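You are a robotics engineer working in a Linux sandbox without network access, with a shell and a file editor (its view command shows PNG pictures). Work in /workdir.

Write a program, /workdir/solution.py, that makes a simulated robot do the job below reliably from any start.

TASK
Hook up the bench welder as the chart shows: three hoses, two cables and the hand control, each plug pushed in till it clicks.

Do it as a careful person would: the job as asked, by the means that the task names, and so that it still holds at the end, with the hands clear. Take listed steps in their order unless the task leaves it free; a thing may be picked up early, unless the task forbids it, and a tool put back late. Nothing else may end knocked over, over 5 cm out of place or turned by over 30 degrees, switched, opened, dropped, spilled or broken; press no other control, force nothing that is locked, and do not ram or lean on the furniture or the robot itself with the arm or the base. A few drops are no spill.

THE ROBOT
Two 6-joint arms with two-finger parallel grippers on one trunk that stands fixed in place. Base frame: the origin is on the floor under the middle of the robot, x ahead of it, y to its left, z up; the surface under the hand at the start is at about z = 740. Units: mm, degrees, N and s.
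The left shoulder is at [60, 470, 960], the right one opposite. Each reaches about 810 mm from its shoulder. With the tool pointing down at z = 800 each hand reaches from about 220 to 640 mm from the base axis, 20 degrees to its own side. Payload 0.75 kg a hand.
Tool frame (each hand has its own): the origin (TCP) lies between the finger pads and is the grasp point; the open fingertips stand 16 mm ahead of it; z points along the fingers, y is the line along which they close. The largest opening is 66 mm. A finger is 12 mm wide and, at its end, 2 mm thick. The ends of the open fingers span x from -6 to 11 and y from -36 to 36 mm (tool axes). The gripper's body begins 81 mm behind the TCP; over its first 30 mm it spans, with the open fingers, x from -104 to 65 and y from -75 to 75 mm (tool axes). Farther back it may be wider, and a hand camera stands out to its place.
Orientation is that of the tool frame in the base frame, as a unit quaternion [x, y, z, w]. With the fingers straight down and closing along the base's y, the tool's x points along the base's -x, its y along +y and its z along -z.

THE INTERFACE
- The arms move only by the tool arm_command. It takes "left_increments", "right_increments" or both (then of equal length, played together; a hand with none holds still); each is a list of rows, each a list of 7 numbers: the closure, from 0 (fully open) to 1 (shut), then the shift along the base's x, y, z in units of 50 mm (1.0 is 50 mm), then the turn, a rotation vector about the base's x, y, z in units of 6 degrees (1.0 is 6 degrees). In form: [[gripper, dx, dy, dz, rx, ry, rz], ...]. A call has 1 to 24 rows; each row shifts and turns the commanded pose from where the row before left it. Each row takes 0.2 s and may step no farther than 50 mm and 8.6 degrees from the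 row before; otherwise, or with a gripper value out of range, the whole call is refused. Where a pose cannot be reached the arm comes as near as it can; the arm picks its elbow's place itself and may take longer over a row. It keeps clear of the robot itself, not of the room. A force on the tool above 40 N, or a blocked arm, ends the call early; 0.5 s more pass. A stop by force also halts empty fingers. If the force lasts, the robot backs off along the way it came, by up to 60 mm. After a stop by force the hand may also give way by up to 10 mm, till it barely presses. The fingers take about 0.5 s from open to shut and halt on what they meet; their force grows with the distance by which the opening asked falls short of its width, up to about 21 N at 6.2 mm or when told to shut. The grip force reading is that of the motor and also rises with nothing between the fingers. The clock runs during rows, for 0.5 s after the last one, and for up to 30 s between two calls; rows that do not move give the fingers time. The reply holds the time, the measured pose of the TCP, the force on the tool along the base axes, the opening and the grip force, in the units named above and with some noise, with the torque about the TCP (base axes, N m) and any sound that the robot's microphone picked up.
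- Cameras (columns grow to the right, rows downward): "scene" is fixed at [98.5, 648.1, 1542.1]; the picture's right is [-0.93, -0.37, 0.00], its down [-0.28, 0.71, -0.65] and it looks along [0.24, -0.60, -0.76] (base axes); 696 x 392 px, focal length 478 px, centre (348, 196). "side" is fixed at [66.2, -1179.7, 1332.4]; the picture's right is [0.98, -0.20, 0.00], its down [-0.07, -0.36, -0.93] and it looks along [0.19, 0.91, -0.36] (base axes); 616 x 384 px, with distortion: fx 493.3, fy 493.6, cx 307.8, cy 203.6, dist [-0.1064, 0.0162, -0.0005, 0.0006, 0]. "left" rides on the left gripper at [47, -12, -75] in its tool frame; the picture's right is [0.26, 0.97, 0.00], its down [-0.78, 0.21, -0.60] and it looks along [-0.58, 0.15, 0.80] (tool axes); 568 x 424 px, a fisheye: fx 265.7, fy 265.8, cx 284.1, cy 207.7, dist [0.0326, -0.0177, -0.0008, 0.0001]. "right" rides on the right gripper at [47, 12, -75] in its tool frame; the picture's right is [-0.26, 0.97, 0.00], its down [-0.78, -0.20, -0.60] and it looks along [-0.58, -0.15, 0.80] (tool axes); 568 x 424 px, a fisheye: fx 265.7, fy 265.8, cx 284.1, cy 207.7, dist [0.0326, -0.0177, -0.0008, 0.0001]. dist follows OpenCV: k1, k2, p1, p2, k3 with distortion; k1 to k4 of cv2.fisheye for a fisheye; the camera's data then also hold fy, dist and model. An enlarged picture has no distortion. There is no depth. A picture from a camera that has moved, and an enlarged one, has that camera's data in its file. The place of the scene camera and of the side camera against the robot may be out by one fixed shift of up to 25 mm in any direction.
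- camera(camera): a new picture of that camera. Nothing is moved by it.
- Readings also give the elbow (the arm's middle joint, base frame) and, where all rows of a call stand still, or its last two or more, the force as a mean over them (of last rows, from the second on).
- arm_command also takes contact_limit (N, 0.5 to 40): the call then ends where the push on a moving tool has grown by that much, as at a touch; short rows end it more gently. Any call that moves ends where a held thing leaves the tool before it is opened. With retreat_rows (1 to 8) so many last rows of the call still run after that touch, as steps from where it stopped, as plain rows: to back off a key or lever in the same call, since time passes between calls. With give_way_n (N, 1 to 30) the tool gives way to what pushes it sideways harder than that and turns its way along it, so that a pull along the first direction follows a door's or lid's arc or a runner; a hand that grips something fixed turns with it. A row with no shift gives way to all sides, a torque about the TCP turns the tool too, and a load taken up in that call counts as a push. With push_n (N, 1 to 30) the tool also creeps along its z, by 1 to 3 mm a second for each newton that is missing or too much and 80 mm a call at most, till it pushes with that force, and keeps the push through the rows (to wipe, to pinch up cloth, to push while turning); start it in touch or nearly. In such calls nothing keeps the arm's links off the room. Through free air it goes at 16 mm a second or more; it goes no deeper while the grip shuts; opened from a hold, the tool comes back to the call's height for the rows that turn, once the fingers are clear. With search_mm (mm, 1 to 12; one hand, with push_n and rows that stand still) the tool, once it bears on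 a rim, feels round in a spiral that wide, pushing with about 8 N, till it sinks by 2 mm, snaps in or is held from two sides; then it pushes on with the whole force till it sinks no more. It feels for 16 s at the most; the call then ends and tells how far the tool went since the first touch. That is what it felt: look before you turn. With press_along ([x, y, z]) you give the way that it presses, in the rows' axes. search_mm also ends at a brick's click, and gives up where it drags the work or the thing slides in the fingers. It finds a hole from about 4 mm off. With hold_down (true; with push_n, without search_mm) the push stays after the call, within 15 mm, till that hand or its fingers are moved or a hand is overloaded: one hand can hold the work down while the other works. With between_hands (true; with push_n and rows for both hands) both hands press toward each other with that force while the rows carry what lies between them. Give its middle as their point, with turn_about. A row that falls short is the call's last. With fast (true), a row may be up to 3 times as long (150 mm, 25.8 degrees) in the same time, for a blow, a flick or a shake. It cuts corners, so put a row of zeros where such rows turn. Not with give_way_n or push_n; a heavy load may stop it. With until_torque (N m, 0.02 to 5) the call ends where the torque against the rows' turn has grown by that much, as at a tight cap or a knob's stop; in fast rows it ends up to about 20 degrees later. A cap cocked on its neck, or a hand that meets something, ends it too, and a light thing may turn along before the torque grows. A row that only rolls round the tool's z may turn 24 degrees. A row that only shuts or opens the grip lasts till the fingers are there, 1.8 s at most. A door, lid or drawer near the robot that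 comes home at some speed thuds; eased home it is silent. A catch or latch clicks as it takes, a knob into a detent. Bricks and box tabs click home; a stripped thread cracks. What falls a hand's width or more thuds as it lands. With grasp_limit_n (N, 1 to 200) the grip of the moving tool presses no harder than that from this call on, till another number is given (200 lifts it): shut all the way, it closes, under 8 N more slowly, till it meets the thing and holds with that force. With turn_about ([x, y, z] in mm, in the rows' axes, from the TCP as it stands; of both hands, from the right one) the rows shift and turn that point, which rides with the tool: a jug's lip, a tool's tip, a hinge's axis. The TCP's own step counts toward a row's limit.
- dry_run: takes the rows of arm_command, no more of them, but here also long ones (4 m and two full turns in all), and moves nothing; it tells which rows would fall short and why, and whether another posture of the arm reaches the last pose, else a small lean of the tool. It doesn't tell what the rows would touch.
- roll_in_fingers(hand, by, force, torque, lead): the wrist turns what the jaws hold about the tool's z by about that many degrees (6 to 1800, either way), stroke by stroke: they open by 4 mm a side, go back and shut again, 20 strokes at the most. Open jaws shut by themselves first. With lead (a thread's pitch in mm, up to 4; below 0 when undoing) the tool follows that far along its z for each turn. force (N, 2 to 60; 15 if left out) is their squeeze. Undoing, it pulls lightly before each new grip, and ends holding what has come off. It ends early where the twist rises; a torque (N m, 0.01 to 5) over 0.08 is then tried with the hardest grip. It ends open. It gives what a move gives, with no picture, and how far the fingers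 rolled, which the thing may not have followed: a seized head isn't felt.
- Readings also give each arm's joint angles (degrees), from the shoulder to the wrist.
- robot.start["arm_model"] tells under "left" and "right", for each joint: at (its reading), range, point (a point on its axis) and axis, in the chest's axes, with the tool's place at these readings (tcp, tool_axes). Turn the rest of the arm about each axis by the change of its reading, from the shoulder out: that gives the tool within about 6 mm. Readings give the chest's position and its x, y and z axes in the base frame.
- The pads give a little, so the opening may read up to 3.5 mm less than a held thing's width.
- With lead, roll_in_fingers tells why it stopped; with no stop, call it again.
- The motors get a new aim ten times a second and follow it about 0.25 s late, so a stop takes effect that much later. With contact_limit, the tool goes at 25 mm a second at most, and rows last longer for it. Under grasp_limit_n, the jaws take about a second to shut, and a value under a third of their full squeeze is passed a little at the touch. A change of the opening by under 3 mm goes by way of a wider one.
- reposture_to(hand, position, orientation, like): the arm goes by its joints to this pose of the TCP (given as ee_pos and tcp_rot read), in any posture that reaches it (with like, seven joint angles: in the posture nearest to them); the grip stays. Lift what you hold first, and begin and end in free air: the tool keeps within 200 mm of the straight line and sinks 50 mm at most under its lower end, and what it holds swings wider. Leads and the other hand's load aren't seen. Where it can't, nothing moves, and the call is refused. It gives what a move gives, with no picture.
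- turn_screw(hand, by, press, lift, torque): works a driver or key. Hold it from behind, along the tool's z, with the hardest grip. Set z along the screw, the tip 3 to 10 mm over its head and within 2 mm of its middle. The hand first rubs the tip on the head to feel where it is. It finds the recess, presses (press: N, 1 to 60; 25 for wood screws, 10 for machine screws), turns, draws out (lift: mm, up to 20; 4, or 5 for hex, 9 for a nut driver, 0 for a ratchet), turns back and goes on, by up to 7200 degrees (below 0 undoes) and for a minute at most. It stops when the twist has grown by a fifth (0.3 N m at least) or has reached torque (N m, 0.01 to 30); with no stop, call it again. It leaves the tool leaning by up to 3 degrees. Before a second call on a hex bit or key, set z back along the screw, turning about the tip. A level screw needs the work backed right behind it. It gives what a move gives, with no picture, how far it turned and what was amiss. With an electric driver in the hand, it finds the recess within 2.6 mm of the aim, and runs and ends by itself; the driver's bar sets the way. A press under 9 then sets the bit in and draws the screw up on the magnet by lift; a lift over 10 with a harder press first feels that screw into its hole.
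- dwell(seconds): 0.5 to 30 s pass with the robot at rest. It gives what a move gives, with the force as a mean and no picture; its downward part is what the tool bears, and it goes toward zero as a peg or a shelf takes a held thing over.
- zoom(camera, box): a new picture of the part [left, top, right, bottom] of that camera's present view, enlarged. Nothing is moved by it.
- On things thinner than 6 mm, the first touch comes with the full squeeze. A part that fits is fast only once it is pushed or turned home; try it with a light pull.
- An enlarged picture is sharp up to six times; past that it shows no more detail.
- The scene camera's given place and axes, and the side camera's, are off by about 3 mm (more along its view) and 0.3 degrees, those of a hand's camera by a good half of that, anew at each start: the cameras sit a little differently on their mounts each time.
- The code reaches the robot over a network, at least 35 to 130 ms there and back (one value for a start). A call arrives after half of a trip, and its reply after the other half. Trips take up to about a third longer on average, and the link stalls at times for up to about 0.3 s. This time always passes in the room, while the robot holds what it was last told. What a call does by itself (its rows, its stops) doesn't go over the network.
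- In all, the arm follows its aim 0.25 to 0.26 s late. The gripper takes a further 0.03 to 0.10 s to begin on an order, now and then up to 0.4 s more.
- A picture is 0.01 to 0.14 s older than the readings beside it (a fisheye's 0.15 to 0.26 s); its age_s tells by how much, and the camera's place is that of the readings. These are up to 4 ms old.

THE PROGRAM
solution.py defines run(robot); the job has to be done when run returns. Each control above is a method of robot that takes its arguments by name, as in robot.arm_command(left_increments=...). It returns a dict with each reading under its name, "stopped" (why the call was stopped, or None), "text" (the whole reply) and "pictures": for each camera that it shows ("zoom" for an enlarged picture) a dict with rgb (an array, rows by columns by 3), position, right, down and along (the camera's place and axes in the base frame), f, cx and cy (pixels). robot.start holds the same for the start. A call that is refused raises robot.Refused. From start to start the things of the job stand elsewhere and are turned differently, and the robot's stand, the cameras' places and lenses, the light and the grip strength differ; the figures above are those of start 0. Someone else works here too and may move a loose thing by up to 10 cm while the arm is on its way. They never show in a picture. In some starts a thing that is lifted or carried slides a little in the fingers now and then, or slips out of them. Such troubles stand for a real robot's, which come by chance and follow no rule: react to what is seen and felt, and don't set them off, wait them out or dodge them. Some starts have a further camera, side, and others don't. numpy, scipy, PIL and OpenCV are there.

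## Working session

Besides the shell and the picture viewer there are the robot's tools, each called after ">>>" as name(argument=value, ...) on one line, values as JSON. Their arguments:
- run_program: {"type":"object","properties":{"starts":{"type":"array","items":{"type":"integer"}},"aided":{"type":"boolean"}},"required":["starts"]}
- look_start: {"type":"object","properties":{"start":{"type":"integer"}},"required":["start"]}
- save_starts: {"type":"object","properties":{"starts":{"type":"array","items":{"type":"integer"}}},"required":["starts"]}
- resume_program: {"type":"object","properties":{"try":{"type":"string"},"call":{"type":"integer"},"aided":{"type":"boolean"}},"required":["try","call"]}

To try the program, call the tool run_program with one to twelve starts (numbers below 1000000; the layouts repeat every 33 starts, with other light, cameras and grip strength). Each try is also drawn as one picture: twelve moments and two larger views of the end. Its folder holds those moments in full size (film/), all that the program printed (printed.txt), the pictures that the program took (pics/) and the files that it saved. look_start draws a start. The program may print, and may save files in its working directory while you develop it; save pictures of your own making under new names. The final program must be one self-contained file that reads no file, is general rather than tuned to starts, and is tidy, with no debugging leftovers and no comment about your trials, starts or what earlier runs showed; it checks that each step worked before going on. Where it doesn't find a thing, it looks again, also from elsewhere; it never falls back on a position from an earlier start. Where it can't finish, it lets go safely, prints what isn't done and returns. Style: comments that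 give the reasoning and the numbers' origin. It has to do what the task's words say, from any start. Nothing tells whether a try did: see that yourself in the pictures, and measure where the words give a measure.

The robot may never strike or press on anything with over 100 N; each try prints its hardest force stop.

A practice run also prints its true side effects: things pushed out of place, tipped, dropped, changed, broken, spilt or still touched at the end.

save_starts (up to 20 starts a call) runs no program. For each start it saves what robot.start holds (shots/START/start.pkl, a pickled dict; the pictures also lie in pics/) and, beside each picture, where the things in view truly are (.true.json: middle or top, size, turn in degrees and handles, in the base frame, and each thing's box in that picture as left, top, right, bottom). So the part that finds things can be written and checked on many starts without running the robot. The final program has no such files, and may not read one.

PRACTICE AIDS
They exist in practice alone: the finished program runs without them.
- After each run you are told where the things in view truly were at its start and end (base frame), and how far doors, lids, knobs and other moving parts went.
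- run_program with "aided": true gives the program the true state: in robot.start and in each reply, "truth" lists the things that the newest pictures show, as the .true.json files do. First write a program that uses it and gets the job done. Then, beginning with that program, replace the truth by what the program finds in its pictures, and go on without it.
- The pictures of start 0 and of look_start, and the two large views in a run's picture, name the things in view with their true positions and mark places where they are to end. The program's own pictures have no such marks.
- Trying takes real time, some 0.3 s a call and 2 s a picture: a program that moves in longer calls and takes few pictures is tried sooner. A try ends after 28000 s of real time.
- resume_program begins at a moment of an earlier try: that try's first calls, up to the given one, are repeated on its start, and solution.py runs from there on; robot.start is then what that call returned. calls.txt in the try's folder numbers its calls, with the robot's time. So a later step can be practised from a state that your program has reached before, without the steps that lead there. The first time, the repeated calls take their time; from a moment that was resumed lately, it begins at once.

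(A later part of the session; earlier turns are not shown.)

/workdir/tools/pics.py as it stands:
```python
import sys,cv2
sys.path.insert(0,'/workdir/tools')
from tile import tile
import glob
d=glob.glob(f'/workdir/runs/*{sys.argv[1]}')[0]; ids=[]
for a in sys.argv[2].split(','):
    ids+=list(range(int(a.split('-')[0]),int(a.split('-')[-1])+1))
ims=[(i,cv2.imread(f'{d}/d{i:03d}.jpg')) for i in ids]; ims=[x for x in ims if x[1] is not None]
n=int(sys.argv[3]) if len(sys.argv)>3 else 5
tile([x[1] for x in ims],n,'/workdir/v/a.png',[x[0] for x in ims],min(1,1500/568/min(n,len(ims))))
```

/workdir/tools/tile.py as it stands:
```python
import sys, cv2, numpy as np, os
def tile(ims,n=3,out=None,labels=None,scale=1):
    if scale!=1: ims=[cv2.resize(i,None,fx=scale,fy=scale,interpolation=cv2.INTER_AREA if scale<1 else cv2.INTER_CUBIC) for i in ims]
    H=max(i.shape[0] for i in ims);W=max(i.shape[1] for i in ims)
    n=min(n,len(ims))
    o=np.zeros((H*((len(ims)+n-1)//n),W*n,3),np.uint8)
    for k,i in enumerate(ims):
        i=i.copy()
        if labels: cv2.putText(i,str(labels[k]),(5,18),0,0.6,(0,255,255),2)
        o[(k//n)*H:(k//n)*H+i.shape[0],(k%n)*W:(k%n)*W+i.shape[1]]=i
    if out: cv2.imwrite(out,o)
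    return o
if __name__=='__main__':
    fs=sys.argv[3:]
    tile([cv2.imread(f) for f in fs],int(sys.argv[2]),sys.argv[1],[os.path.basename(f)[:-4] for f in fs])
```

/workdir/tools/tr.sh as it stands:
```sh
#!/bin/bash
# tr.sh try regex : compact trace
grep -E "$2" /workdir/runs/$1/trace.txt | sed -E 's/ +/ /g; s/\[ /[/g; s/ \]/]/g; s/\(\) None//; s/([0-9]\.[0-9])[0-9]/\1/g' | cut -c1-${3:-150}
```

>>> run_program(starts=[1,2,3,13])

```text
start 1: the program ran to its end; ended at 752 s after 481 calls; force stops 0; side effects: none; picture: runs/027_start1/film.png
truly, at the start (base frame, mm): blue hose middle [338.0, 297.0, 744.0]; blue plug middle [394.0, 383.0, 748.0], turned -72.0 degrees; blue plug middle [433.0, 259.0, 748.0], turned -72.0 degrees; red hose middle [257.0, 336.0, 744.0]; red plug middle [377.0, 460.0, 748.0], turned -91.0 degrees; red plug middle [373.0, 208.0, 748.0], turned -91.0 degrees; green hose middle [391.0, 88.0, 744.0]; green plug middle [468.0, 145.0, 747.0], turned -90.0 degrees; green plug middle [469.0, 32.0, 747.0], turned -90.0 degrees; black cable middle [287.0, -26.0, 744.0]; black plug middle [342.0, 129.0, 751.0], turned -64.0 degrees; black plug middle [443.0, -79.0, 751.0], turned -64.0 degrees; yellow cable middle [290.0, -252.0, 745.0]; yellow plug middle [359.0, -178.0, 751.0], turned -95.0 degrees; yellow plug middle [348.0, -316.0, 751.0], turned -94.0 degrees; grey lead middle [333.0, -149.0, 745.0]
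truly, at the end (base frame, mm): blue hose middle [430.0, 329.0, 791.0]; blue plug middle [513.0, 396.0, 795.0], turned -85.0 degrees; blue plug middle [507.0, 265.0, 795.0], turned -90.0 degrees; red hose middle [391.0, 329.0, 772.0]; red plug middle [506.0, 458.0, 795.0], turned -85.0 degrees; red plug middle [507.0, 205.0, 795.0], turned -90.0 degrees; green hose middle [433.0, 33.0, 790.0]; green plug middle [508.0, 85.0, 795.0], turned -90.0 degrees; green plug middle [514.0, -21.0, 795.0], turned -93.0 degrees; black cable middle [386.0, 36.0, 777.0]; black plug middle [504.0, 145.0, 795.0], turned -90.0 degrees; black plug middle [505.0, -79.0, 794.0], turned -93.0 degrees; yellow cable middle [437.0, -274.0, 788.0]; yellow plug middle [497.0, -195.0, 795.0], turned -93.0 degrees; yellow plug middle [503.0, -340.0, 795.0], turned -90.0 degrees; grey lead middle [381.0, -158.0, 768.0]
All eleven plugs have clicked and are still in.

start 2: the program ran to its end; ended at 665 s after 411 calls; force stops 0; side effects: none; picture: runs/027_start2/film.png
truly, at the start (base frame, mm): blue hose middle [401.0, 435.0, 744.0]; blue plug middle [504.0, 438.0, 748.0], turned -127.0 degrees; blue plug middle [425.0, 335.0, 748.0], turned -127.0 degrees; red hose middle [319.0, 367.0, 744.0]; red plug middle [431.0, 498.0, 748.0], turned -87.0 degrees; red plug middle [443.0, 246.0, 748.0], turned -87.0 degrees; green hose middle [416.0, 139.0, 744.0]; green plug middle [512.0, 169.0, 747.0], turned -112.0 degrees; green plug middle [469.0, 64.0, 747.0], turned -112.0 degrees; black cable middle [333.0, 42.0, 744.0]; black plug middle [412.0, 187.0, 751.0], turned -73.0 degrees; black plug middle [479.0, -35.0, 751.0], turned -73.0 degrees; yellow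 cable middle [409.0, -242.0, 745.0]; yellow plug middle [497.0, -180.0, 751.0], turned -95.0 degrees; yellow plug middle [485.0, -318.0, 751.0], turned -95.0 degrees; grey lead middle [376.0, -97.0, 745.0]
truly, at the end (base frame, mm): blue hose middle [478.0, 376.0, 791.0]; blue plug middle [560.0, 441.0, 795.0], turned -86.0 degrees; blue plug middle [557.0, 315.0, 795.0], turned -90.0 degrees; red hose middle [440.0, 377.0, 772.0]; red plug middle [555.0, 502.0, 795.0], turned -86.0 degrees; red plug middle [557.0, 255.0, 795.0], turned -90.0 degrees; green hose middle [488.0, 70.0, 789.0]; green plug middle [558.0, 135.0, 795.0], turned -90.0 degrees; green plug middle [572.0, 23.0, 795.0], turned -92.0 degrees; black cable middle [442.0, 80.0, 777.0]; black plug middle [553.0, 195.0, 795.0], turned -90.0 degrees; black plug middle [565.0, -35.0, 795.0], turned -92.0 degrees; yellow cable middle [475.0, -218.0, 788.0]; yellow plug middle [559.0, -151.0, 795.0], turned -93.0 degrees; yellow plug middle [553.0, -290.0, 795.0], turned -90.0 degrees; grey lead middle [440.0, -113.0, 768.0]
All eleven plugs have clicked and are still in.

start 3: the program ran to its end; ended at 660 s after 416 calls; force stops 0; side effects: none; picture: runs/027_start3/film.png
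truly, at the start (base frame, mm): blue hose middle [385.0, 199.0, 750.0]; blue plug middle [457.0, 270.0, 748.0], turned -84.0 degrees; blue plug middle [472.0, 141.0, 748.0], turned -84.0 degrees; red hose middle [245.0, 298.0, 744.0]; red plug middle [365.0, 422.0, 748.0], turned -91.0 degrees; red plug middle [361.0, 170.0, 748.0], turned -91.0 degrees; green hose middle [326.0, 19.0, 744.0]; green plug middle [411.0, 63.0, 747.0], turned -99.0 degrees; green plug middle [394.0, -49.0, 747.0], turned -99.0 degrees; black cable middle [272.0, -8.0, 744.0]; black plug middle [363.0, 128.0, 751.0], turned -78.0 degrees; black plug middle [410.0, -98.0, 751.0], turned -78.0 degrees; yellow cable middle [345.0, -260.0, 745.0]; yellow plug middle [425.0, -189.0, 751.0], turned -88.0 degrees; yellow plug middle [429.0, -327.0, 751.0], turned -88.0 degrees; grey lead middle [321.0, -151.0, 745.0]
truly, at the end (base frame, mm): blue hose middle [452.0, 329.0, 798.0]; blue plug middle [555.0, 385.0, 795.0], turned -76.0 degrees; blue plug middle [507.0, 265.0, 795.0], turned -90.0 degrees; red hose middle [405.0, 322.0, 770.0]; red plug middle [539.0, 445.0, 795.0], turned -75.0 degrees; red plug middle [507.0, 205.0, 795.0], turned -90.0 degrees; green hose middle [427.0, 31.0, 790.0]; green plug middle [507.0, 85.0, 795.0], turned -91.0 degrees; green plug middle [501.0, -33.0, 795.0], turned -97.0 degrees; black cable middle [379.0, 35.0, 777.0]; black plug middle [503.0, 145.0, 795.0], turned -90.0 degrees; black plug middle [488.0, -90.0, 794.0], turned -97.0 degrees; yellow cable middle [408.0, -271.0, 789.0]; yellow plug middle [475.0, -205.0, 795.0], turned -97.0 degrees; yellow plug middle [503.0, -340.0, 795.0], turned -90.0 degrees; grey lead middle [362.0,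 -161.0, 768.0]
All eleven plugs have clicked and are still in.

start 13: the program ran to its end; ended at 1327 s after 691 calls; force stops 0; side effects: none; picture: runs/027_start13/film.png
truly, at the start (base frame, mm): blue hose middle [389.0, 258.0, 744.0]; blue plug middle [442.0, 346.0, 748.0], turned -70.0 degrees; blue plug middle [486.0, 224.0, 748.0], turned -70.0 degrees; red hose middle [379.0, 250.0, 744.0]; red plug middle [454.0, 406.0, 748.0], turned -72.0 degrees; red plug middle [530.0, 165.0, 748.0], turned -72.0 degrees; green hose middle [425.0, 79.0, 744.0]; green plug middle [516.0, 107.0, 747.0], turned -109.0 degrees; green plug middle [479.0, 0.0, 747.0], turned -109.0 degrees; black cable middle [333.0, -59.0, 745.0]; black plug middle [431.0, 74.0, 751.0], turned -81.0 degrees; black plug middle [468.0, -154.0, 751.0], turned -81.0 degrees; yellow cable middle [393.0, -351.0, 745.0]; yellow plug middle [468.0, -274.0, 751.0], turned -85.0 degrees; yellow plug middle [481.0, -412.0, 751.0], turned -85.0 degrees; grey lead middle [337.0, -238.0, 745.0]
truly, at the end (base frame, mm): blue hose middle [478.0, 276.0, 791.0]; blue plug middle [560.0, 348.0, 795.0], turned -78.0 degrees; blue plug middle [557.0, 215.0, 795.0], turned -90.0 degrees; red hose middle [436.0, 272.0, 769.0]; red plug middle [546.0, 409.0, 795.0], turned -77.0 degrees; red plug middle [557.0, 155.0, 794.0], turned -90.0 degrees; green hose middle [481.0, -18.0, 774.0]; green plug middle [558.0, 35.0, 795.0], turned -90.0 degrees; green plug middle [550.0, -83.0, 794.0], turned -97.0 degrees; black cable middle [399.0, -64.0, 764.0]; black plug middle [483.0, -55.0, 754.0], turned -141.0 degrees; black plug middle [537.0, -140.0, 794.0], turned -96.0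 degrees; yellow cable middle [458.0, -322.0, 788.0]; yellow plug middle [525.0, -255.0, 795.0], turned -97.0 degrees; yellow plug middle [552.0, -390.0, 795.0], turned -90.0 degrees; grey lead middle [417.0, -230.0, 768.0]
Not done: the black plug is not in the torch block's POWER socket: the plug is no longer where it lay.
```

```bash
cd /workdir; for s in 1 2 3 13; do echo "--- $s"; tools/tr.sh 027_start$s 'SETBACK|EVENT None|EVENT [^s]|try [1-9]|OPEN' 200; done; sed -n '/===== black POWER try 0/,/===== black POWER try 3/p' runs/027_start13/trace.txt | sed -E 's/ +/ /g; s/\[ /[/g; s/ \]/]/g' | cut -c1-170
```

```text
--- 1
c195 p40 SETBACK the fingers do not hold the plug
c198 p40 ===== green GAS try 1 [522.6 -22.9 795.]
c201 p41 inspect green GAS [-9.5 -0.4 -0.6] 0.1 hole [-0.2 1.4 0.8] empty True OPEN
c245 p49 SETBACK the fingers came down on something
c247 p49 ===== black POWER try 1 [516.9 143.5 795.]
c250 p50 inspect black POWER [-11.0 -0.0 -1.9] 0.1 hole [-0.4 -1.5 1.6] empty True OPEN
c269 p55 SETBACK the plug lies badly in the fingers
c276 p55 ===== black POWER try 2 [516.9 143.5 795.]
c279 p56 inspect black POWER [-7.5 0.1 -3.2] 0.1 hole [-0.4 -1.8 1.7] empty True OPEN
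c328 p65 EVENT None stopped in row 3 (right hand): the held thing left the tool; the commanded pose is now the measured one
c328 p65 SETBACK the arm was stopped
c331 p65 ===== black MINUS try 1 [518.6 -80.7 795.]
c334 p66 inspect black MINUS [5.2 0.6 2.9] 0.0 hole [-0.4 1.0 0.6] empty True OPEN
--- 2
c260 p52 SETBACK the plug is no longer where it lay
c262 p52 ===== black MINUS try 1 [580.6 -35.9 795.]
c264 p53 inspect black MINUS [7.8 0.1 3.0] 0.0 hole [-0.6 -2.5 -2.0] empty True OPEN
--- 3
c260 p54 SETBACK the plug is no longer where it lay
c262 p54 ===== black MINUS try 1 [504.1 -91.9 795.]
c264 p55 inspect black MINUS [9.6 0.3 2.8] 0.0 hole [-0.2 0.1 -0.1] empty True OPEN
c268 p57 SETBACK the plug is no longer where it lay
c270 p57 ===== black MINUS try 2 [504.1 -91.9 795.]
c272 p58 inspect black MINUS [9.4 -0.0 1.8] 0.0 hole [-0.4 -0.0 -0.1] empty True OPEN
--- 13
c241 p53 SETBACK the plug lies out of reach
c243 p53 ===== black POWER try 1 [571.1 98.4 795.]
c246 p54 inspect black POWER [-7.4 -0.1 -3.2] 0.1 hole [0.1 -0.5 -0.3] empty True OPEN
c281 p66 SETBACK the plug lies out of reach
c283 p66 ===== black POWER try 2 [571.1 98.4 795.]
c286 p67 inspect black POWER [-7.5 0.6 -3.1] 0.2 hole [0.1 -0.3 -0.2] empty True OPEN
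c317 p79 SETBACK the plug lies out of reach
c319 p79 ===== black POWER try 3 [571.1 98.4 795.]
c322 p80 inspect black POWER [-10.0 0.6 -2.2] 0.1 hole [-0.0 -0.4 -0.3] empty True OPEN
c353 p92 SETBACK the plug lies out of reach
c514 p129 inspect black POWER [-9.9 0.5 -2.3] 0.2 hole [-0.3 -0.1 -0.1] empty True OPEN
c522 p133 ===== black POWER try 4 [571.1 98.4 795.]
c524 p134 inspect black POWER [-10.3 0.2 -2.3] 0.1 hole [-0.0 -0.0 -0.4] empty True OPEN
c531 p136 SETBACK the plug is no longer where it lay
c533 p136 ===== black POWER try 5 [571.1 98.4 795.]
c536 p137 inspect black POWER [-9.7 -0.2 -2.2] 0.1 hole [-0.1 -0.2 -0.2] empty True OPEN
c545 p140 SETBACK the plug is no longer where it lay
c547 p140 ===== black POWER try 6 [571.1 98.4 795.]
c550 p141 inspect black POWER [-9.4 0.5 -2.5] 0.1 hole [-0.1 -0.2 -0.4] empty True OPEN
c563 p146 SETBACK the plug is no longer where it lay
c582 p153 inspect black POWER [-10.3 0.5 -2.2] 0.1 hole [-0.0 -0.3 -0.5] empty True OPEN
c590 p157 ===== black POWER try 7 [571.1 98.4 795.]
c592 p158 inspect black POWER [-10.7 0.2 -2.1] 0.1 hole [-0.1 -0.2 -0.4] empty True OPEN
c613 p165 SETBACK the plug is no longer where it lay
c615 p165 ===== black POWER try 8 [571.1 98.4 795.]
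c618 p166 inspect black POWER [-9.5 -0.4 -2.3] 0.1 hole [-0.2 -0.2 -0.1] empty True OPEN
c645 p177 SETBACK the plug was not found
c647 p177 ===== black POWER try 9 [571.1 98.4 795.]
c650 p178 inspect black POWER [-10.5 -0.3 -1.9] 0.1 hole [0.1 -0.0 -0.3] empty True OPEN
c663 p183 SETBACK the plug is no longer where it lay
c682 p190 inspect black POWER [-9.2 0.2 -2.7] 0.2 hole [-0.0 -0.1 -0.3] empty True OPEN
c213 p42 ===== black POWER try 0 [571.14 98.43 795.]
c219 p44 plug black [489.25 -147.53 747.61] 14.66 0.34 score 1.51 support 0.60
c219 p44 plug black [504.07 -46.09 750.39] -47.93 0.50 score 0.92 support 0.23
c224 p46 plug black [475.96 -22.38 748.21] 142.55 -1.44 score 0.98 support 0.23
c229 p48 plug black [489.98 -147.81 747.08] 14.15 0.89 score 1.53 support 0.60
c229 p48 plug black [502.79 -40.58 747.63] -54.84 0.65 score 1.06 support 0.36
c236 p51 plug black [492.92 -151.55 747.74] 13.99 0.01 score 1.01 support 0.56
c241 p53 plug black [492.19 -147.66 746.66] 14.20 0.43 score 1.29 support 0.52
c241 p53 plan inf left -32
c241 p53 SETBACK the plug lies out of reach
c243 p53 ===== black POWER try 1 [571.14 98.43 795.]
c246 p54 inspect black POWER [-7.48 -0.11 -3.27] 0.14 hole [0.19 -0.59 -0.37] empty True OPEN
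c249 p55 plug black [490.74 -146.54 747.15] 13.89 1.09 score 1.52 support 0.61
c255 p57 plug black [490.62 -146.93 746.61] 14.03 0.87 score 1.49 support 0.61
c255 p57 plug black [505.55 -44.92 748.74] -57.95 1.73 score 0.80 support 0.27
c261 p59 plug black [489.24 -149.03 747.99] 14.24 0.88 score 1.47 support 0.60
c261 p59 plug black [510.29 -49.74 748.61] -40.19 -1.21 score 1.02 support 0.23
c267 p61 plug black [489.78 -146.62 747.46] 13.76 1.06 score 1.54 support 0.58
c267 p61 plug black [504.82 -42.85 748.03] -58.83 2.37 score 0.81 support 0.32
c275 p64 plug black [491.4 -149.14 746.9] 14.55 0.08 score 1.37 support 0.51
c281 p66 plug black [492.86 -146.83 746.3] 14.27 0.31 score 1.18 support 0.53
c281 p66 plan inf left -32
c281 p66 SETBACK the plug lies out of reach
c283 p66 ===== black POWER try 2 [571.14 98.43 795.]
c286 p67 inspect black POWER [-7.55 0.62 -3.18] 0.20 hole [0.12 -0.32 -0.27] empty True OPEN
c289 p68 plug black [488.84 -147.83 747.84] 14.42 0.45 score 1.52 support 0.67
c292 p69 plug black [516.94 -53.04 751.94] -16.79 -0.65 score 0.84 support 0.26
c295 p70 plug black [488.62 -148.02 748.17] 14.51 0.18 score 1.50 support 0.63
c295 p70 plug black [508.79 -45.4 745.4] -51.65 0.66 score 0.95 support 0.26
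c300 p72 plug black [489.57 -149.8 749.47] 14.88 0.45 score 1.32 support 0.60
c300 p72 plug black [515.41 -52.13 750.] -31.70 -0.68 score 0.99 support 0.33
c305 p74 plug black [488.14 -147.72 747.96] 14.67 0.51 score 1.53 support 0.66
c305 p74 plug black [495.47 -53.99 750.76] -104.89 -1.01 score 0.82 support 0.13
c317 p79 plug black [491.19 -148.47 746.71] 14.17 -0.04 score 1.39 support 0.60
c317 p79 plug black [305.47 -307.34 753.32] 108.07 1.63 score 0.80 support 0.19
c317 p79 plan inf left -32
c317 p79 SETBACK the plug lies out of reach
c319 p79 ===== black POWER try 3 [571.14 98.43 795.]
```

```bash
cd /workdir && python3 tools/pics.py 027_start13 34-49 4; sed -n '/===== green GAS try 0/,/===== black POWER try 0/p' runs/027_start13/trace.txt | grep -v fits | sed -E 's/ +/ /g; s/\[ /[/g; s/ \]/]/g' | cut -c1-130
```

```text
c152 p32 ===== green GAS try 0 [571.5 38.43 795.]
c154 p33 plug green [492.72 -0.35 747.37] -18.28 0.29 score 1.44 support 0.62
c154 p33 plug green [530.12 106.65 747.16] -18.64 -0.11 score 1.35 support 0.65
c154 p33 plan 1.99 left 0
c156 p34 plug green [528.77 107.15 746.36] -18.61 -0.70 score 1.15 support 0.78
c160 p34 touch [-0.33 -2.48 0.69] [-4.3 5.3 6.2]
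c162 p34 shut [0.26 -2.98 1.28] [1.1 -0.91 0.05] 13.80 [19.12 0. -14.36]
c165 p35 ring [-0.09 0.08 -0.25] 0.31 tip [-19.69 -11.69 -9.96]
c168 p36 ring [-0.14 -0.24 -0.39] 0.29 tip [-12.01 -1.16 -1.67]
c171 p36 enter 0 0 [-4.08 -1.76 -0.22] [5.92 0.64 -0.12] [-13.24 13.89 3.03]
c172 p36 push 4 [0. 0.] [-6.67 0.08 -0.77] [-13.67 13.74 2.91] ()
c173 p36 push 9 [0. 0.] [-4.05 -0.1 -0.79] [-19.57 13.92 1.97] ()
c174 p36 push 14 [0. 0.] [-2.06 -0.2 -0.74] [-22.7 12.09 1.8] ()
c175 p36 EVENT snap None
c175 p36 push 18 [0. 0.] [1.17 -0.03 -0.11] [-22.72 8.7 0.47] (snap)
c182 p37 inspect green GAS [-0.58 0.01 0.] 0.72 hole [0.48 -0.12 -0.39] empty False DONE
c182 p37 ===== green GAS try 0 [564.22 -80.5 795.]
c184 p38 plug green [444.03 -59.18 746.17] -57.62 0.51 score 1.57 support 0.62
c184 p38 plan 64.18 right 24
c187 p39 plug green [441.2 -56.94 747.36] -56.58 -0.73 score 1.19 support 0.68
c191 p39 touch [-0.74 0.96 -1.72] [-8.5 -15.7 4.6]
c193 p39 shut [-1.06 0.76 -1.21] [0.82 1.72 0.11] 13.30 [20.05 -0. -11.68]
c196 p40 ring [-0.2 1.19 -0.08] 0.23 tip [-12.64 11.23 -8.98]
c199 p41 ring [-0.29 1.1 -0.06] 0.33 tip [-13.26 -0.06 -0.37]
c202 p41 enter 0 0 [-5.82 0.85 -0.6] [2.88 0.98 1.] [-11.74 -10.91 3.49]
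c203 p41 enter 0 3 [-5.82 0.85 -0.6] [5.11 0.6 0.91] [-7.4 -4.02 2.]
c204 p41 push 4 [0. -0.34] [-8.22 0.85 0.96] [-11.89 -9.73 4.32] ()
c205 p41 push 9 [-0.14 -0.82] [-6.63 1.06 0.78] [-18.48 -13.11 5.48] ()
c206 p41 EVENT snap None
c206 p41 push 14 [-0.91 -0.82] [-2.87 0.9 0.77] [-15.59 -2.98 3.07] (snap)
c213 p42 inspect green GAS [-2.63 -0.05 0.02] 0.63 hole [0.02 0.86 -0.1] empty False DONE
c213 p42 ===== black POWER try 0 [571.14 98.43 795.]
```

View /workdir/v/a.png

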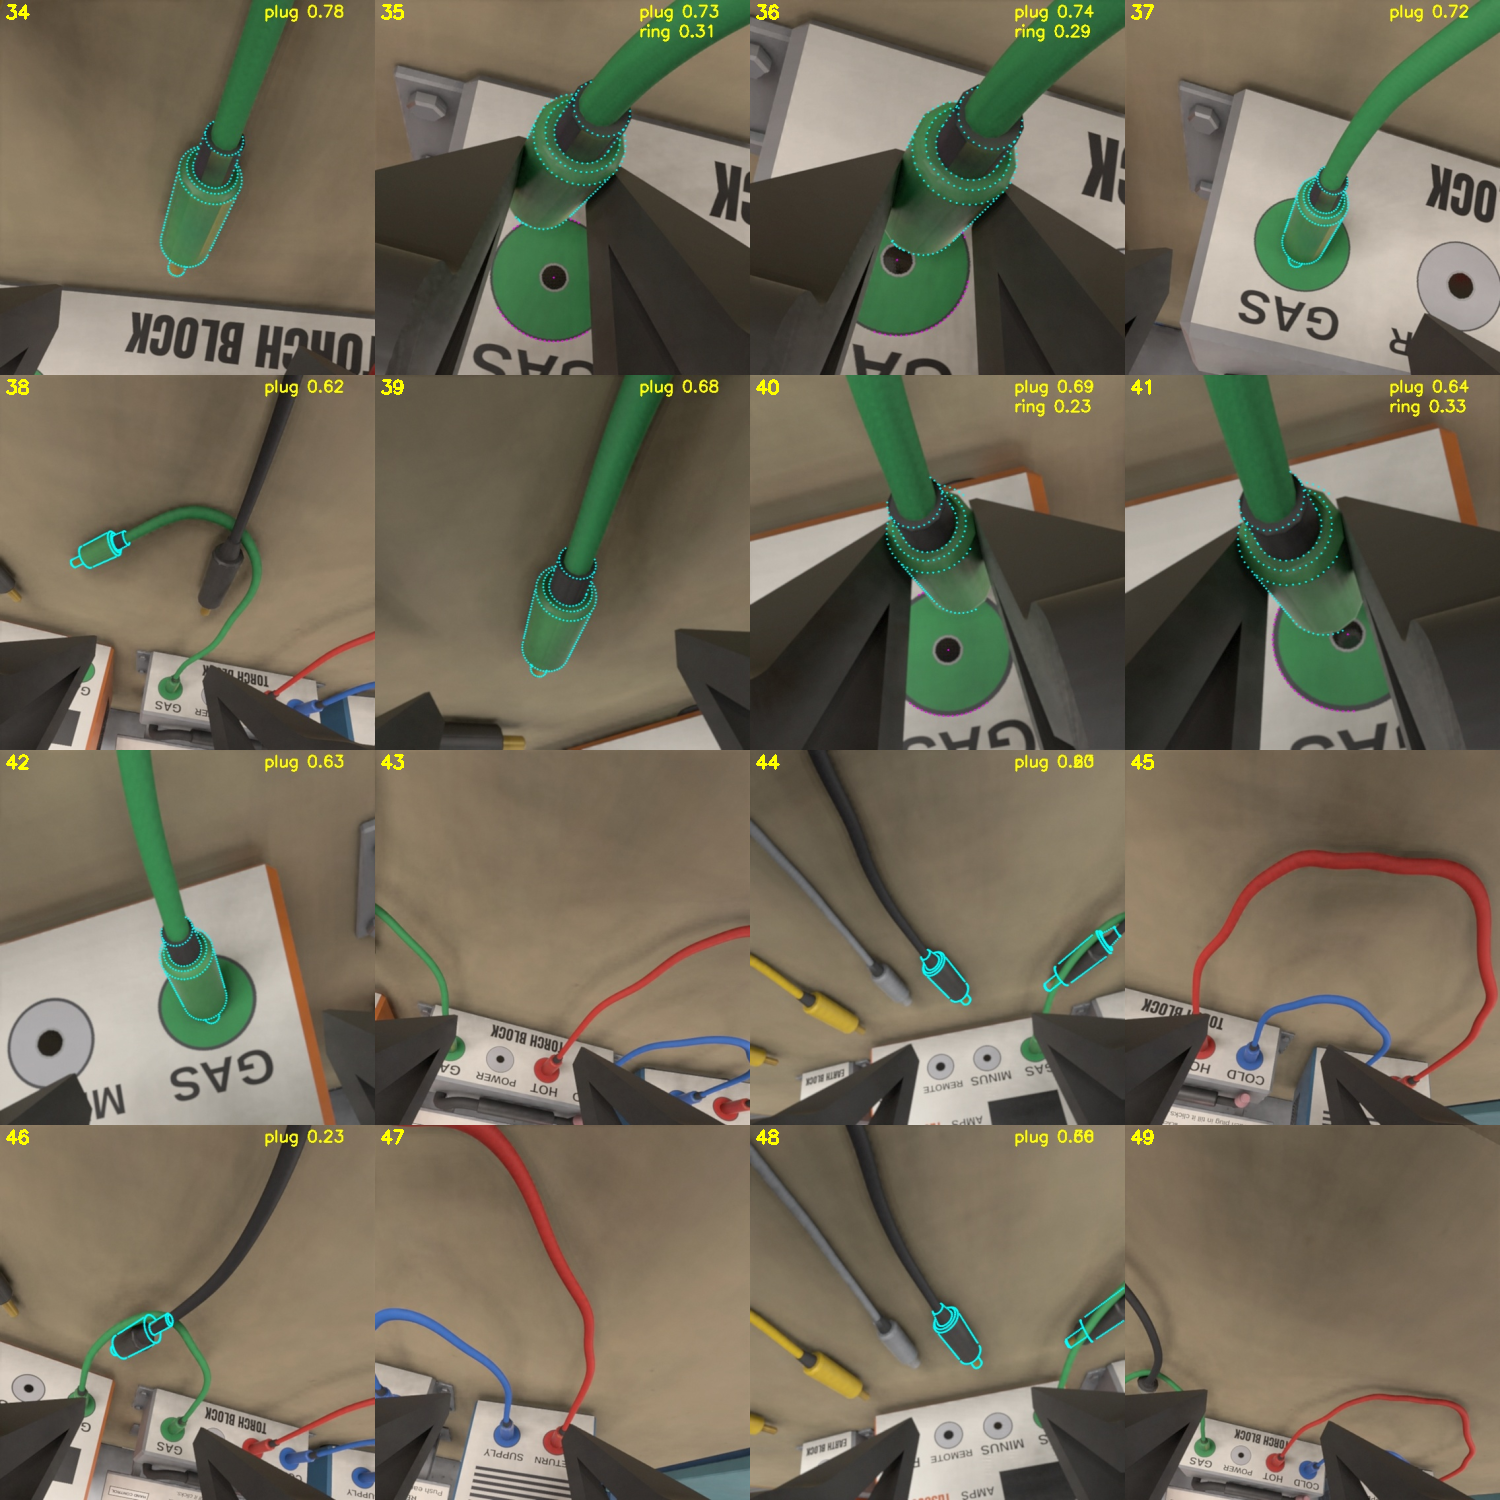

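```bash
cd /workdir && ls && wc -l src/*.py && cat src/i_job.py
```

```text
__pycache__
build.sh
pics
runs
shots
solution.py
src
start0
tools
v
xlib.py
  121 src/a_kin.py
  170 src/b_arm.py
   78 src/c_view.py
  136 src/d_ring.py
  151 src/e_bench.py
  110 src/f_plug.py
   68 src/g_find.py
  128 src/h_hold.py
  360 src/i_job.py
   69 src/x_dev.py
 1391 total


# ---------------------------------------------------------------------------
# The job.
# ---------------------------------------------------------------------------
# The chart, in the task's order: hoses, cables, hand control.  Each lead's left socket comes first.
# Blue goes before red, whose loop passes round it.
CHART = [
    ('blue', [('water cooler', 'SUPPLY'), ('torch block', 'COLD')]),
    ('red', [('water cooler', 'RETURN'), ('torch block', 'HOT')]),
    ('green', [('torch block', 'GAS'), ('welder', 'GAS')]),
    ('black', [('torch block', 'POWER'), ('welder', 'MINUS')]),
    ('yellow', [('welder', 'PLUS'), ('earth block', 'WORK')]),
    ('grey', [('welder', 'REMOTE')]),
]
CRUISE = 850.0            # at this height of the TCP the fingers pass over plugs that are in
WIDE_OPEN = 56.0
MIRROR = {hand: np.array([1.0, -SENSE[hand], 1.0]) for hand in HANDS}
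# Views of the panels: the TCP's place and the tool's yaw and roll for the left hand, mirrored for the right.
# They lean and turn by turns, which tells the joints' offsets apart.
SURVEY = [(340, 470, 875, 0, 0), (340, 400, 885, -18, 8), (340, 270, 880, 12, -8),
          (340, 170, 890, -15, 8), (340, 70, 870, 8, 0), (340, 30, 885, -22, -8)]
SECOND_SURVEY = [(320, 560, 880, 0, 0), (360, 440, 870, 10, 0), (320, 330, 870, 0, 0),
                 (360, 220, 880, -5, 0), (320, 120, 875, 0, 0), (330, 0, 880, -10, 0)]


def strain(q):
    """0 for an easy posture, growing towards a joint's end, a straight wrist or a straight elbow."""
    if joint_margin(q) < 4 or q[2] < 27:
        return np.inf
    return (max(0, 15 - joint_margin(q)) + 3 * max(0, 16 + q[4]) + max(0, abs(q[3]) - 135)
            + 2 * max(0, 50 - q[2]))


def hand_corners(opening):
    """The outermost points of a hand in the tool's axes: fingertips, fingers' roots, rails, bracket, camera."""
    y = opening / 2
    half = np.array([(-6, y + 3, 16), (-12, y + 28, -45), (-25, y + 42, -81), (-104, 22, -95), (65, 30, -81)])
    return np.vstack([half, half * [1, -1, 1]])


class End:
    """One plug of a lead and the socket that it belongs in."""

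    def __init__(self, colour, socket):
        self.colour, self.shape, self.socket = colour, SHAPES[colour], socket
        self.other = None             # the lead's other end
        self.seen = None              # where it was last seen on the table
        self.clicked = self.done = False
        self.tries = 0
        self.trouble = 'its socket was not found'


class Job:
    def __init__(self, robot):
        self.robot = robot
        self.arms = {hand: Arm(robot, hand) for hand in HANDS}
        self.bench = Bench(list(self.arms.values()))
        self.busy = None              # the arm that is away from its rest
        self.taken_from = None        # the readings at which that arm took the plug it holds from the table
        self.ends = []
        for colour, sockets in CHART:
            ends = [End(colour, self.bench.socket(*names)) for names in sockets]
            if len(ends) == 2:
                ends[0].other, ends[1].other = ends[1], ends[0]
            self.ends += ends

    # -- getting about ------------------------------------------------------
    def rest_joints(self, arm):
        return arm.joints_for(MIRROR[arm.hand] * [320, 400, 905], tool_axes(0, 56))

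    def use(self, hand):
        """Sends the other arm to rest at its own side."""
        if self.busy and self.busy.hand != hand:
            self.travel(self.busy, self.rest_joints(self.busy))
        self.busy = self.arms.get(hand)
        return self.busy

    def travel(self, arm, q, speed=40.0):
        """To the readings q, over the plugs that are in and well short of the panels."""
        ends = [forward(arm.hand, joints)[0] for joints in (arm.q, q)]
        path = []
        if np.linalg.norm((ends[1] - ends[0])[:2]) > 40:
            low, high = sorted(end[1] for end in ends)
            near = [s.place[0] for s in self.bench.sockets() if low - 90 < s.place[1] < high + 90]
            limit = min(near, default=np.inf) - 80
            path = [bring_point(arm.hand, joints, TCP, np.array([min(x, limit), y, max(z, CRUISE)]))
                    for joints, (x, y, z) in zip((arm.q, q), ends)]
        arm.follow(path + [q], speed, still=2)

    def cost(self, arm, place, axes, opening):
        """How awkward a pose is: for the joints, and for coming within 5 mm of a unit."""
        gap = self.bench.clearance(place + hand_corners(opening) @ axes.T).min()
        return strain(arm.joints_for(place, axes)) + (6 * max(0, 5 - gap) if gap > -2 else np.inf)

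    # -- looking ------------------------------------------------------------
    def survey(self):
        """Each hand looks along the panels from its own side to the middle; again, if a unit is missing."""
        for arm in reversed(self.arms.values()):
            arm.follow([inverse(arm.hand, MIRROR[arm.hand] * [300, 400, 1050], tool_axes(0, 0), 1)], 40.0)
            arm.reposture(self.rest_joints(arm))
        for views in (SURVEY, SECOND_SURVEY):
            for hand in HANDS:
                arm, side = self.use(hand), -SENSE[hand]
                for *place, yaw, roll in views:
                    self.travel(arm, arm.joints_for(MIRROR[hand] * place, tool_axes(side * yaw, 54, side * roll)))
                    ahead = (arm.where() + 170 * heading(side * yaw)) * [1, 1, 0] + SOCKET_HEIGHT * UP
                    self.bench.note(arm, arm.picture(box_round(ahead, [65, 105, 35])))
            trace('bench', [(u.pose) for u in self.bench.units.values()], [(a.offset, a.mount_error) for a in self.arms.values()])  #DEV
            if all(u.pose is not None for u in self.bench.units.values()):
                break

    def on_table(self, points):
        """Which points lie on the open table: past the robot's stand and short of the units."""
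        last = max(socket.place[0] for socket in self.bench.sockets())
        return (points[:, 0] > 205) & (points[:, 0] < last + 20) & (self.bench.clearance(points) > 6)

    def look(self, spot, yaw):
        """A picture of the table round a spot, from about 200 mm; None if no arm can take it."""
        options = []
        for arm in self.arms.values():
            for swing in (0, -15, 15, -30, 30):
                place = (spot - 60 * heading(yaw + swing)) * [1, 1, 0] + (CRUISE + 8) * UP
                for pitch in (36, 44, 52):
                    axes = tool_axes(yaw + swing, pitch)
                    cost = self.cost(arm, place, axes, FULL_OPENING) + abs(swing) + pitch + 0.2 * SENSE[arm.hand] * spot[1]
                    options.append((cost - 15 * (arm is self.busy), arm.hand, arm.joints_for(place, axes)))
        cost, hand, q = min(options, key=lambda option: option[0])
        if np.isinf(cost):
            return None
        arm = self.use(hand)
        self.travel(arm, q)
        if arm.opening < WIDE_OPEN - 5:
            arm.grip(WIDE_OPEN)
        return arm.picture(box_round(spot * [1, 1, 0] + TABLE * UP, [80, 100, 10]))

    def plugs_in(self, view, end, allowed):
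        """The plugs of the end's colour that a picture shows by both their colours and their outline."""
        plugs = []
        for front, axis, score in find_plugs(view, end.colour, allowed)[:4]:
            front, axis, support = fit_plug(view, end.shape, front, axis, [3, 2, 3, 4, 2])
            dev_plug(view, end.shape, front, axis, support)  #DEV
            trace('   plug', end.colour, front, yaw_of(axis), np.degrees(axis[2]), 'score', score, 'support', support)  #DEV
            if score + support > 1.5:
                plugs.append((front, axis))
        return plugs

    def seek(self, end):
        """Finds the end's plug on the table.  Of two loose ones it is that on its socket's side."""
        loose = [end] + [e for e in [end.other] if e and not e.done and e.socket.unit.pose is not None]
        yaw = yaw_of(end.socket.inward)
        spots = [e.socket.place - 100 * e.socket.inward for e in loose]
        spots += [end.socket.place + rot_z(yaw) @ [-back, aside, 0] for back in (100, 200) for aside in (0, 120, -120, 240, -240)][1:]
        if end.seen is not None:
            spots.insert(0, end.seen - 30 * end.socket.inward)
        found = []
        for spot in spots:
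            view = self.look(spot, yaw + (0, 15, -15)[end.tries % 3])
            for front, axis in self.plugs_in(view, end, self.on_table) if view else ():
                if all(np.linalg.norm(front - known[0]) > 20 for known in found):
                    found.append((front, axis))
            if len(found) >= len(loose):
                break
        if not found:
            raise Setback('the plug was not found')
        found = found[:len(loose)]
        if len(found) == 2:
            found.sort(key=lambda plug: plug[0] @ (end.other.socket.place - end.socket.place) * 1.0)
            end.other.seen = found[1][0]
        end.seen = found[0][0]
        return found[0]

    def inspect(self, end):
        """Looks at the end's socket and notes whether it is done.  Returns the pose of a plug that is only part way in."""
        socket, shape = end.socket, end.shape
        axes = tool_axes(yaw_of(socket.inward), PITCH + 4)
        place = socket.place - 56 * socket.inward + 48 * UP
        arm = self.use(min(HANDS, key=lambda hand: self.cost(self.arms[hand], place, axes, WIDE_OPEN) + 25 * (self.arms[hand] is not self.busy)))
        self.travel(arm, arm.joints_for(place, axes))
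        if arm.opening < WIDE_OPEN - 5:
            arm.grip(WIDE_OPEN)
        view = arm.picture(box_round(socket.place - 15 * socket.inward, [25, 40, 30]))
        empty = any(np.linalg.norm(view.place + view.axes @ ring.middle - socket.place) < 15 for ring in find_rings(view))
        hole = fit_ring(view, socket.place, socket.inward, [1.5, 2, 2])[0]
        front, axis, support = max((fit_plug(view, shape, hole - out * socket.inward, socket.inward, [3, 0.7, 1, 1.5, 1 + out / 3])
                                    for out in (0, 7)), key=lambda fit: fit[2])
        dev_plug(view, shape, front, axis, support)  #DEV
        # Short of its latch a plug stands out by 4 mm or more.
        stands_out = support > 0.4 and (hole - front) @ socket.inward > 3
        end.done = end.clicked = end.clicked and not empty and not stands_out
        trace('inspect', end.colour, socket.label, (front - hole) @ plug_axes(socket.inward), support, 'hole', hole - socket.place, 'empty', empty, 'DONE' if end.done else 'OPEN')  #DEV
        return None if end.done or empty or support < 0.4 else (front, axis)

    # -- one plug -----------------------------------------------------------
    def grasp_place(self, shape, front, axis):
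        """The TCP far enough back for the hand to clear the panel when the plug is home, and so high that
        the fingertips are level with the plug's underside."""
        return front - (13 + shape.body / 4) * axis + (FINGER_DROP - shape.radius) * UP

    def plan_entry(self, arm, end, tip, axes_for):
        """The cost and the roll about the plug's axis that is easiest on the arm."""
        socket = end.socket
        return min((max(self.cost(arm, socket.place + depth * socket.inward - axes_for(roll) @ tip, axes_for(roll), 2 * end.shape.radius)
                        for depth in (-15, end.shape.pin - 3)) + 0.8 * abs(roll), roll) for roll in range(-30, 31, 6))

    def plan_grasp(self, end, front, axis):
        """The hand, and by how much it may be turned from the plug's heading: shutting turns the plug too."""
        place, level = self.grasp_place(end.shape, front, axis), plug_axes(heading(yaw_of(axis)))
        tip = (front + end.shape.pin * axis - place) @ level @ LEVEL
        options = []
        for arm in self.arms.values():
            later = self.plan_entry(arm, end, tip, lambda roll: plug_axes(end.socket.inward) @ rot_x(roll) @ LEVEL)[0]
            for swing in range(-32, 33, 8):
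                axes = tool_axes(yaw_of(axis) + swing, PITCH)
                cost = max(self.cost(arm, place, axes, 2 * end.shape.radius + 20), self.cost(arm, place + 35 * UP - 6 * axis, axes, WIDE_OPEN))
                options.append((cost + later + 2 * abs(swing) + 5 * (arm is not self.busy), arm.hand, swing))
        cost, hand, swing = min(options)
        trace('plan', cost, hand, swing)  #DEV
        if np.isinf(cost):
            raise Setback('the plug lies out of reach')
        return hand, swing

    def pick(self, end):
        """Takes the end's plug from the table."""
        shape = end.shape
        front, axis = self.seek(end)
        for _ in range(3):                    # it may have been moved while the arm was on its way
            hand, swing = self.plan_grasp(end, front, axis)
            arm = self.use(hand)
            self.travel(arm, arm.joints_for(self.grasp_place(shape, front, axis) + 35 * UP - 6 * axis, tool_axes(yaw_of(axis) + swing, PITCH)))
            if arm.opening < WIDE_OPEN - 5:
                arm.grip(WIDE_OPEN)
            before, middle = (front, axis), front - shape.body / 2 * axis
            plugs = self.plugs_in(arm.picture(box_round(middle, [30, 34, 8])), end, lambda points: np.linalg.norm(points - middle, axis=1) < 45)
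            if not plugs:
                raise Setback('the plug is no longer where it lay')
            front, axis = plugs[0]
            if np.linalg.norm(front - before[0]) < 15 and axis @ before[1] > 0.97:
                break
        end.seen = front
        axes, place = tool_axes(yaw_of(axis) + swing, PITCH), self.grasp_place(shape, front, axis)
        # A later try opens by another margin, in case a finger came down on a neighbour.
        arm.grip(2 * shape.radius + (14, 8, 22)[end.tries % 3] + 0.5 * abs(swing))
        for height in (18, 6):
            arm.nudge(place + height * UP, axes)
        arm.nudge(place - 1.5 * UP, axes, 4.0, free=False)        # the fingertips feel for the table
        trace('touch', arm.where() - place, arm.force)  #DEV
        arm.relax()
        if arm.where()[2] > place[2] + 5:
            raise Setback('the fingers came down on something')
        self.taken_from = arm.q.copy()
        hold = self.shut_on(arm, shape, front, axis)
        trace('shut', arm.where() - place, arm.force, arm.opening, hold.front)  #DEV
        arm.nudge(place + 25 * UP - 12 * axis, axes, free=False)
        return hold

    def shut_on(self, arm, shape, front, axis):
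        arm.grip(0)
        hold = Hold(arm, shape, front, axis)
        hold.feel()
        return hold

    def pull_out(self, end, front, axis):
        """Takes a plug that is only part way in from its socket, with a fresh grip."""
        arm, shape, inward = self.busy, end.shape, end.socket.inward
        axes, place = plug_axes(axis) @ LEVEL, self.grasp_place(shape, front, axis)
        arm.grip(2 * shape.radius + 14)
        for away in (25, 8, 0):
            arm.nudge(place - away * axes[:, 2], axes)
        hold = self.shut_on(arm, shape, front, axis)
        self.taken_from = self.table_joints(arm, end)
        arm.nudge(place - (shape.pin + 15) * inward, axes, 5.0, free=False)
        return hold

    def table_joints(self, arm, end):
        """The readings that lay a plug on the table in front of its socket."""
        place = (end.socket.place - 95 * end.socket.inward) * [1, 1, 0] + (TABLE + FINGER_DROP) * UP
        return arm.joints_for(place, tool_axes(yaw_of(end.socket.inward), PITCH))

    def let_go(self, arm):
        """Opens a little, so as to touch no neighbour, and draws back along the fingers."""
        arm.relax()
        if arm.closure == 1:
            arm.grip(arm.opening + 13)
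        self.taken_from = None
        p, r = arm.pose()
        arm.nudge(p - 45 * r[:, 2], r, 15.0, free=False)

    def plug_in(self, end, hold):
        arm = hold.arm
        roll = self.plan_entry(arm, end, hold.tip, lambda roll: hold.axes_for(end.socket, roll))[1]
        entry = Entry(hold, end.socket, roll)
        # Held a little low and to the camera's side, the plug stands against the white panel and the ring shows whole.
        self.travel(arm, entry.joints(-18, 9 * SENSE[arm.hand], -10), 25.0)
        if not entry.sight([2.5, 1.5, 2.5, 1.5, 4], [3, 4, 4]):
            raise Setback('the socket does not show')
        entry.enter()
        end.clicked = entry.push()
        if not end.clicked:
            raise Setback('the plug did not click')
        self.let_go(arm)

    def back_off(self):
        """After a setback: lays down what is held, where it was taken, and gets the hand into the open."""
        arm = self.busy
        if arm.closure == 1 and arm.opening > 3 and self.taken_from is not None:
            arm.relax()
            p, r = arm.pose()
            if p[2] > TABLE + FINGER_DROP + 10:
                arm.nudge(p - 30 * (r @ LEVEL.T)[:, 0], r, 6.0, free=False)
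                p, r = forward(arm.hand, self.taken_from + arm.offset)
                self.travel(arm, arm.joints_for(p + 20 * UP, r), 25.0)
                arm.nudge(p + 2 * UP, r, 6.0, free=False)
        self.let_go(arm)

    def connect(self, end):
        """One try at one plug."""
        trace('=====', end.colour, end.socket.label, 'try', end.tries, end.socket.place)  #DEV
        try:
            part_way = self.inspect(end) if end.tries else None
            if not end.done:
                self.plug_in(end, self.pull_out(end, *part_way) if part_way else self.pick(end))
                self.inspect(end)
                end.trouble = 'the plug does not stay in'
        except (Setback, self.robot.Refused) as trouble:
            trace('SETBACK', trouble)  #DEV
            end.trouble = str(trouble)
            self.recover()
        end.tries += 1

    def recover(self):
        for _ in range(3):
            try:
                return self.back_off()
            except (Setback, self.robot.Refused) as trouble:
                trace('SETBACK in recovery', trouble)  #DEV
                self.taken_from = None        # what cannot be carried back is let go where it is

    def run(self):
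        self.survey()
        ends = [end for end in self.ends if end.socket.unit.pose is not None]
        # Work on a later lead can clear the way for a plug, or loosen one: so several rounds, each ending with a look at all.
        for tries in (4, 7, 10):
            for end in ends:
                while not end.done and end.tries < tries:
                    self.connect(end)
            for end in sorted(ends, key=lambda end: end.socket.place[1]):
                self.inspect(end)
            if all(end.done for end in ends):
                break
        self.use(None)
        for end in self.ends:
            if not end.done:
                print(f'Not done: the {end.colour} plug is not in {end.socket}: {end.trouble}.')
        if all(end.done for end in self.ends):
            print('All eleven plugs have clicked and are still in.')


def run(robot):
    Job(robot).run()
```

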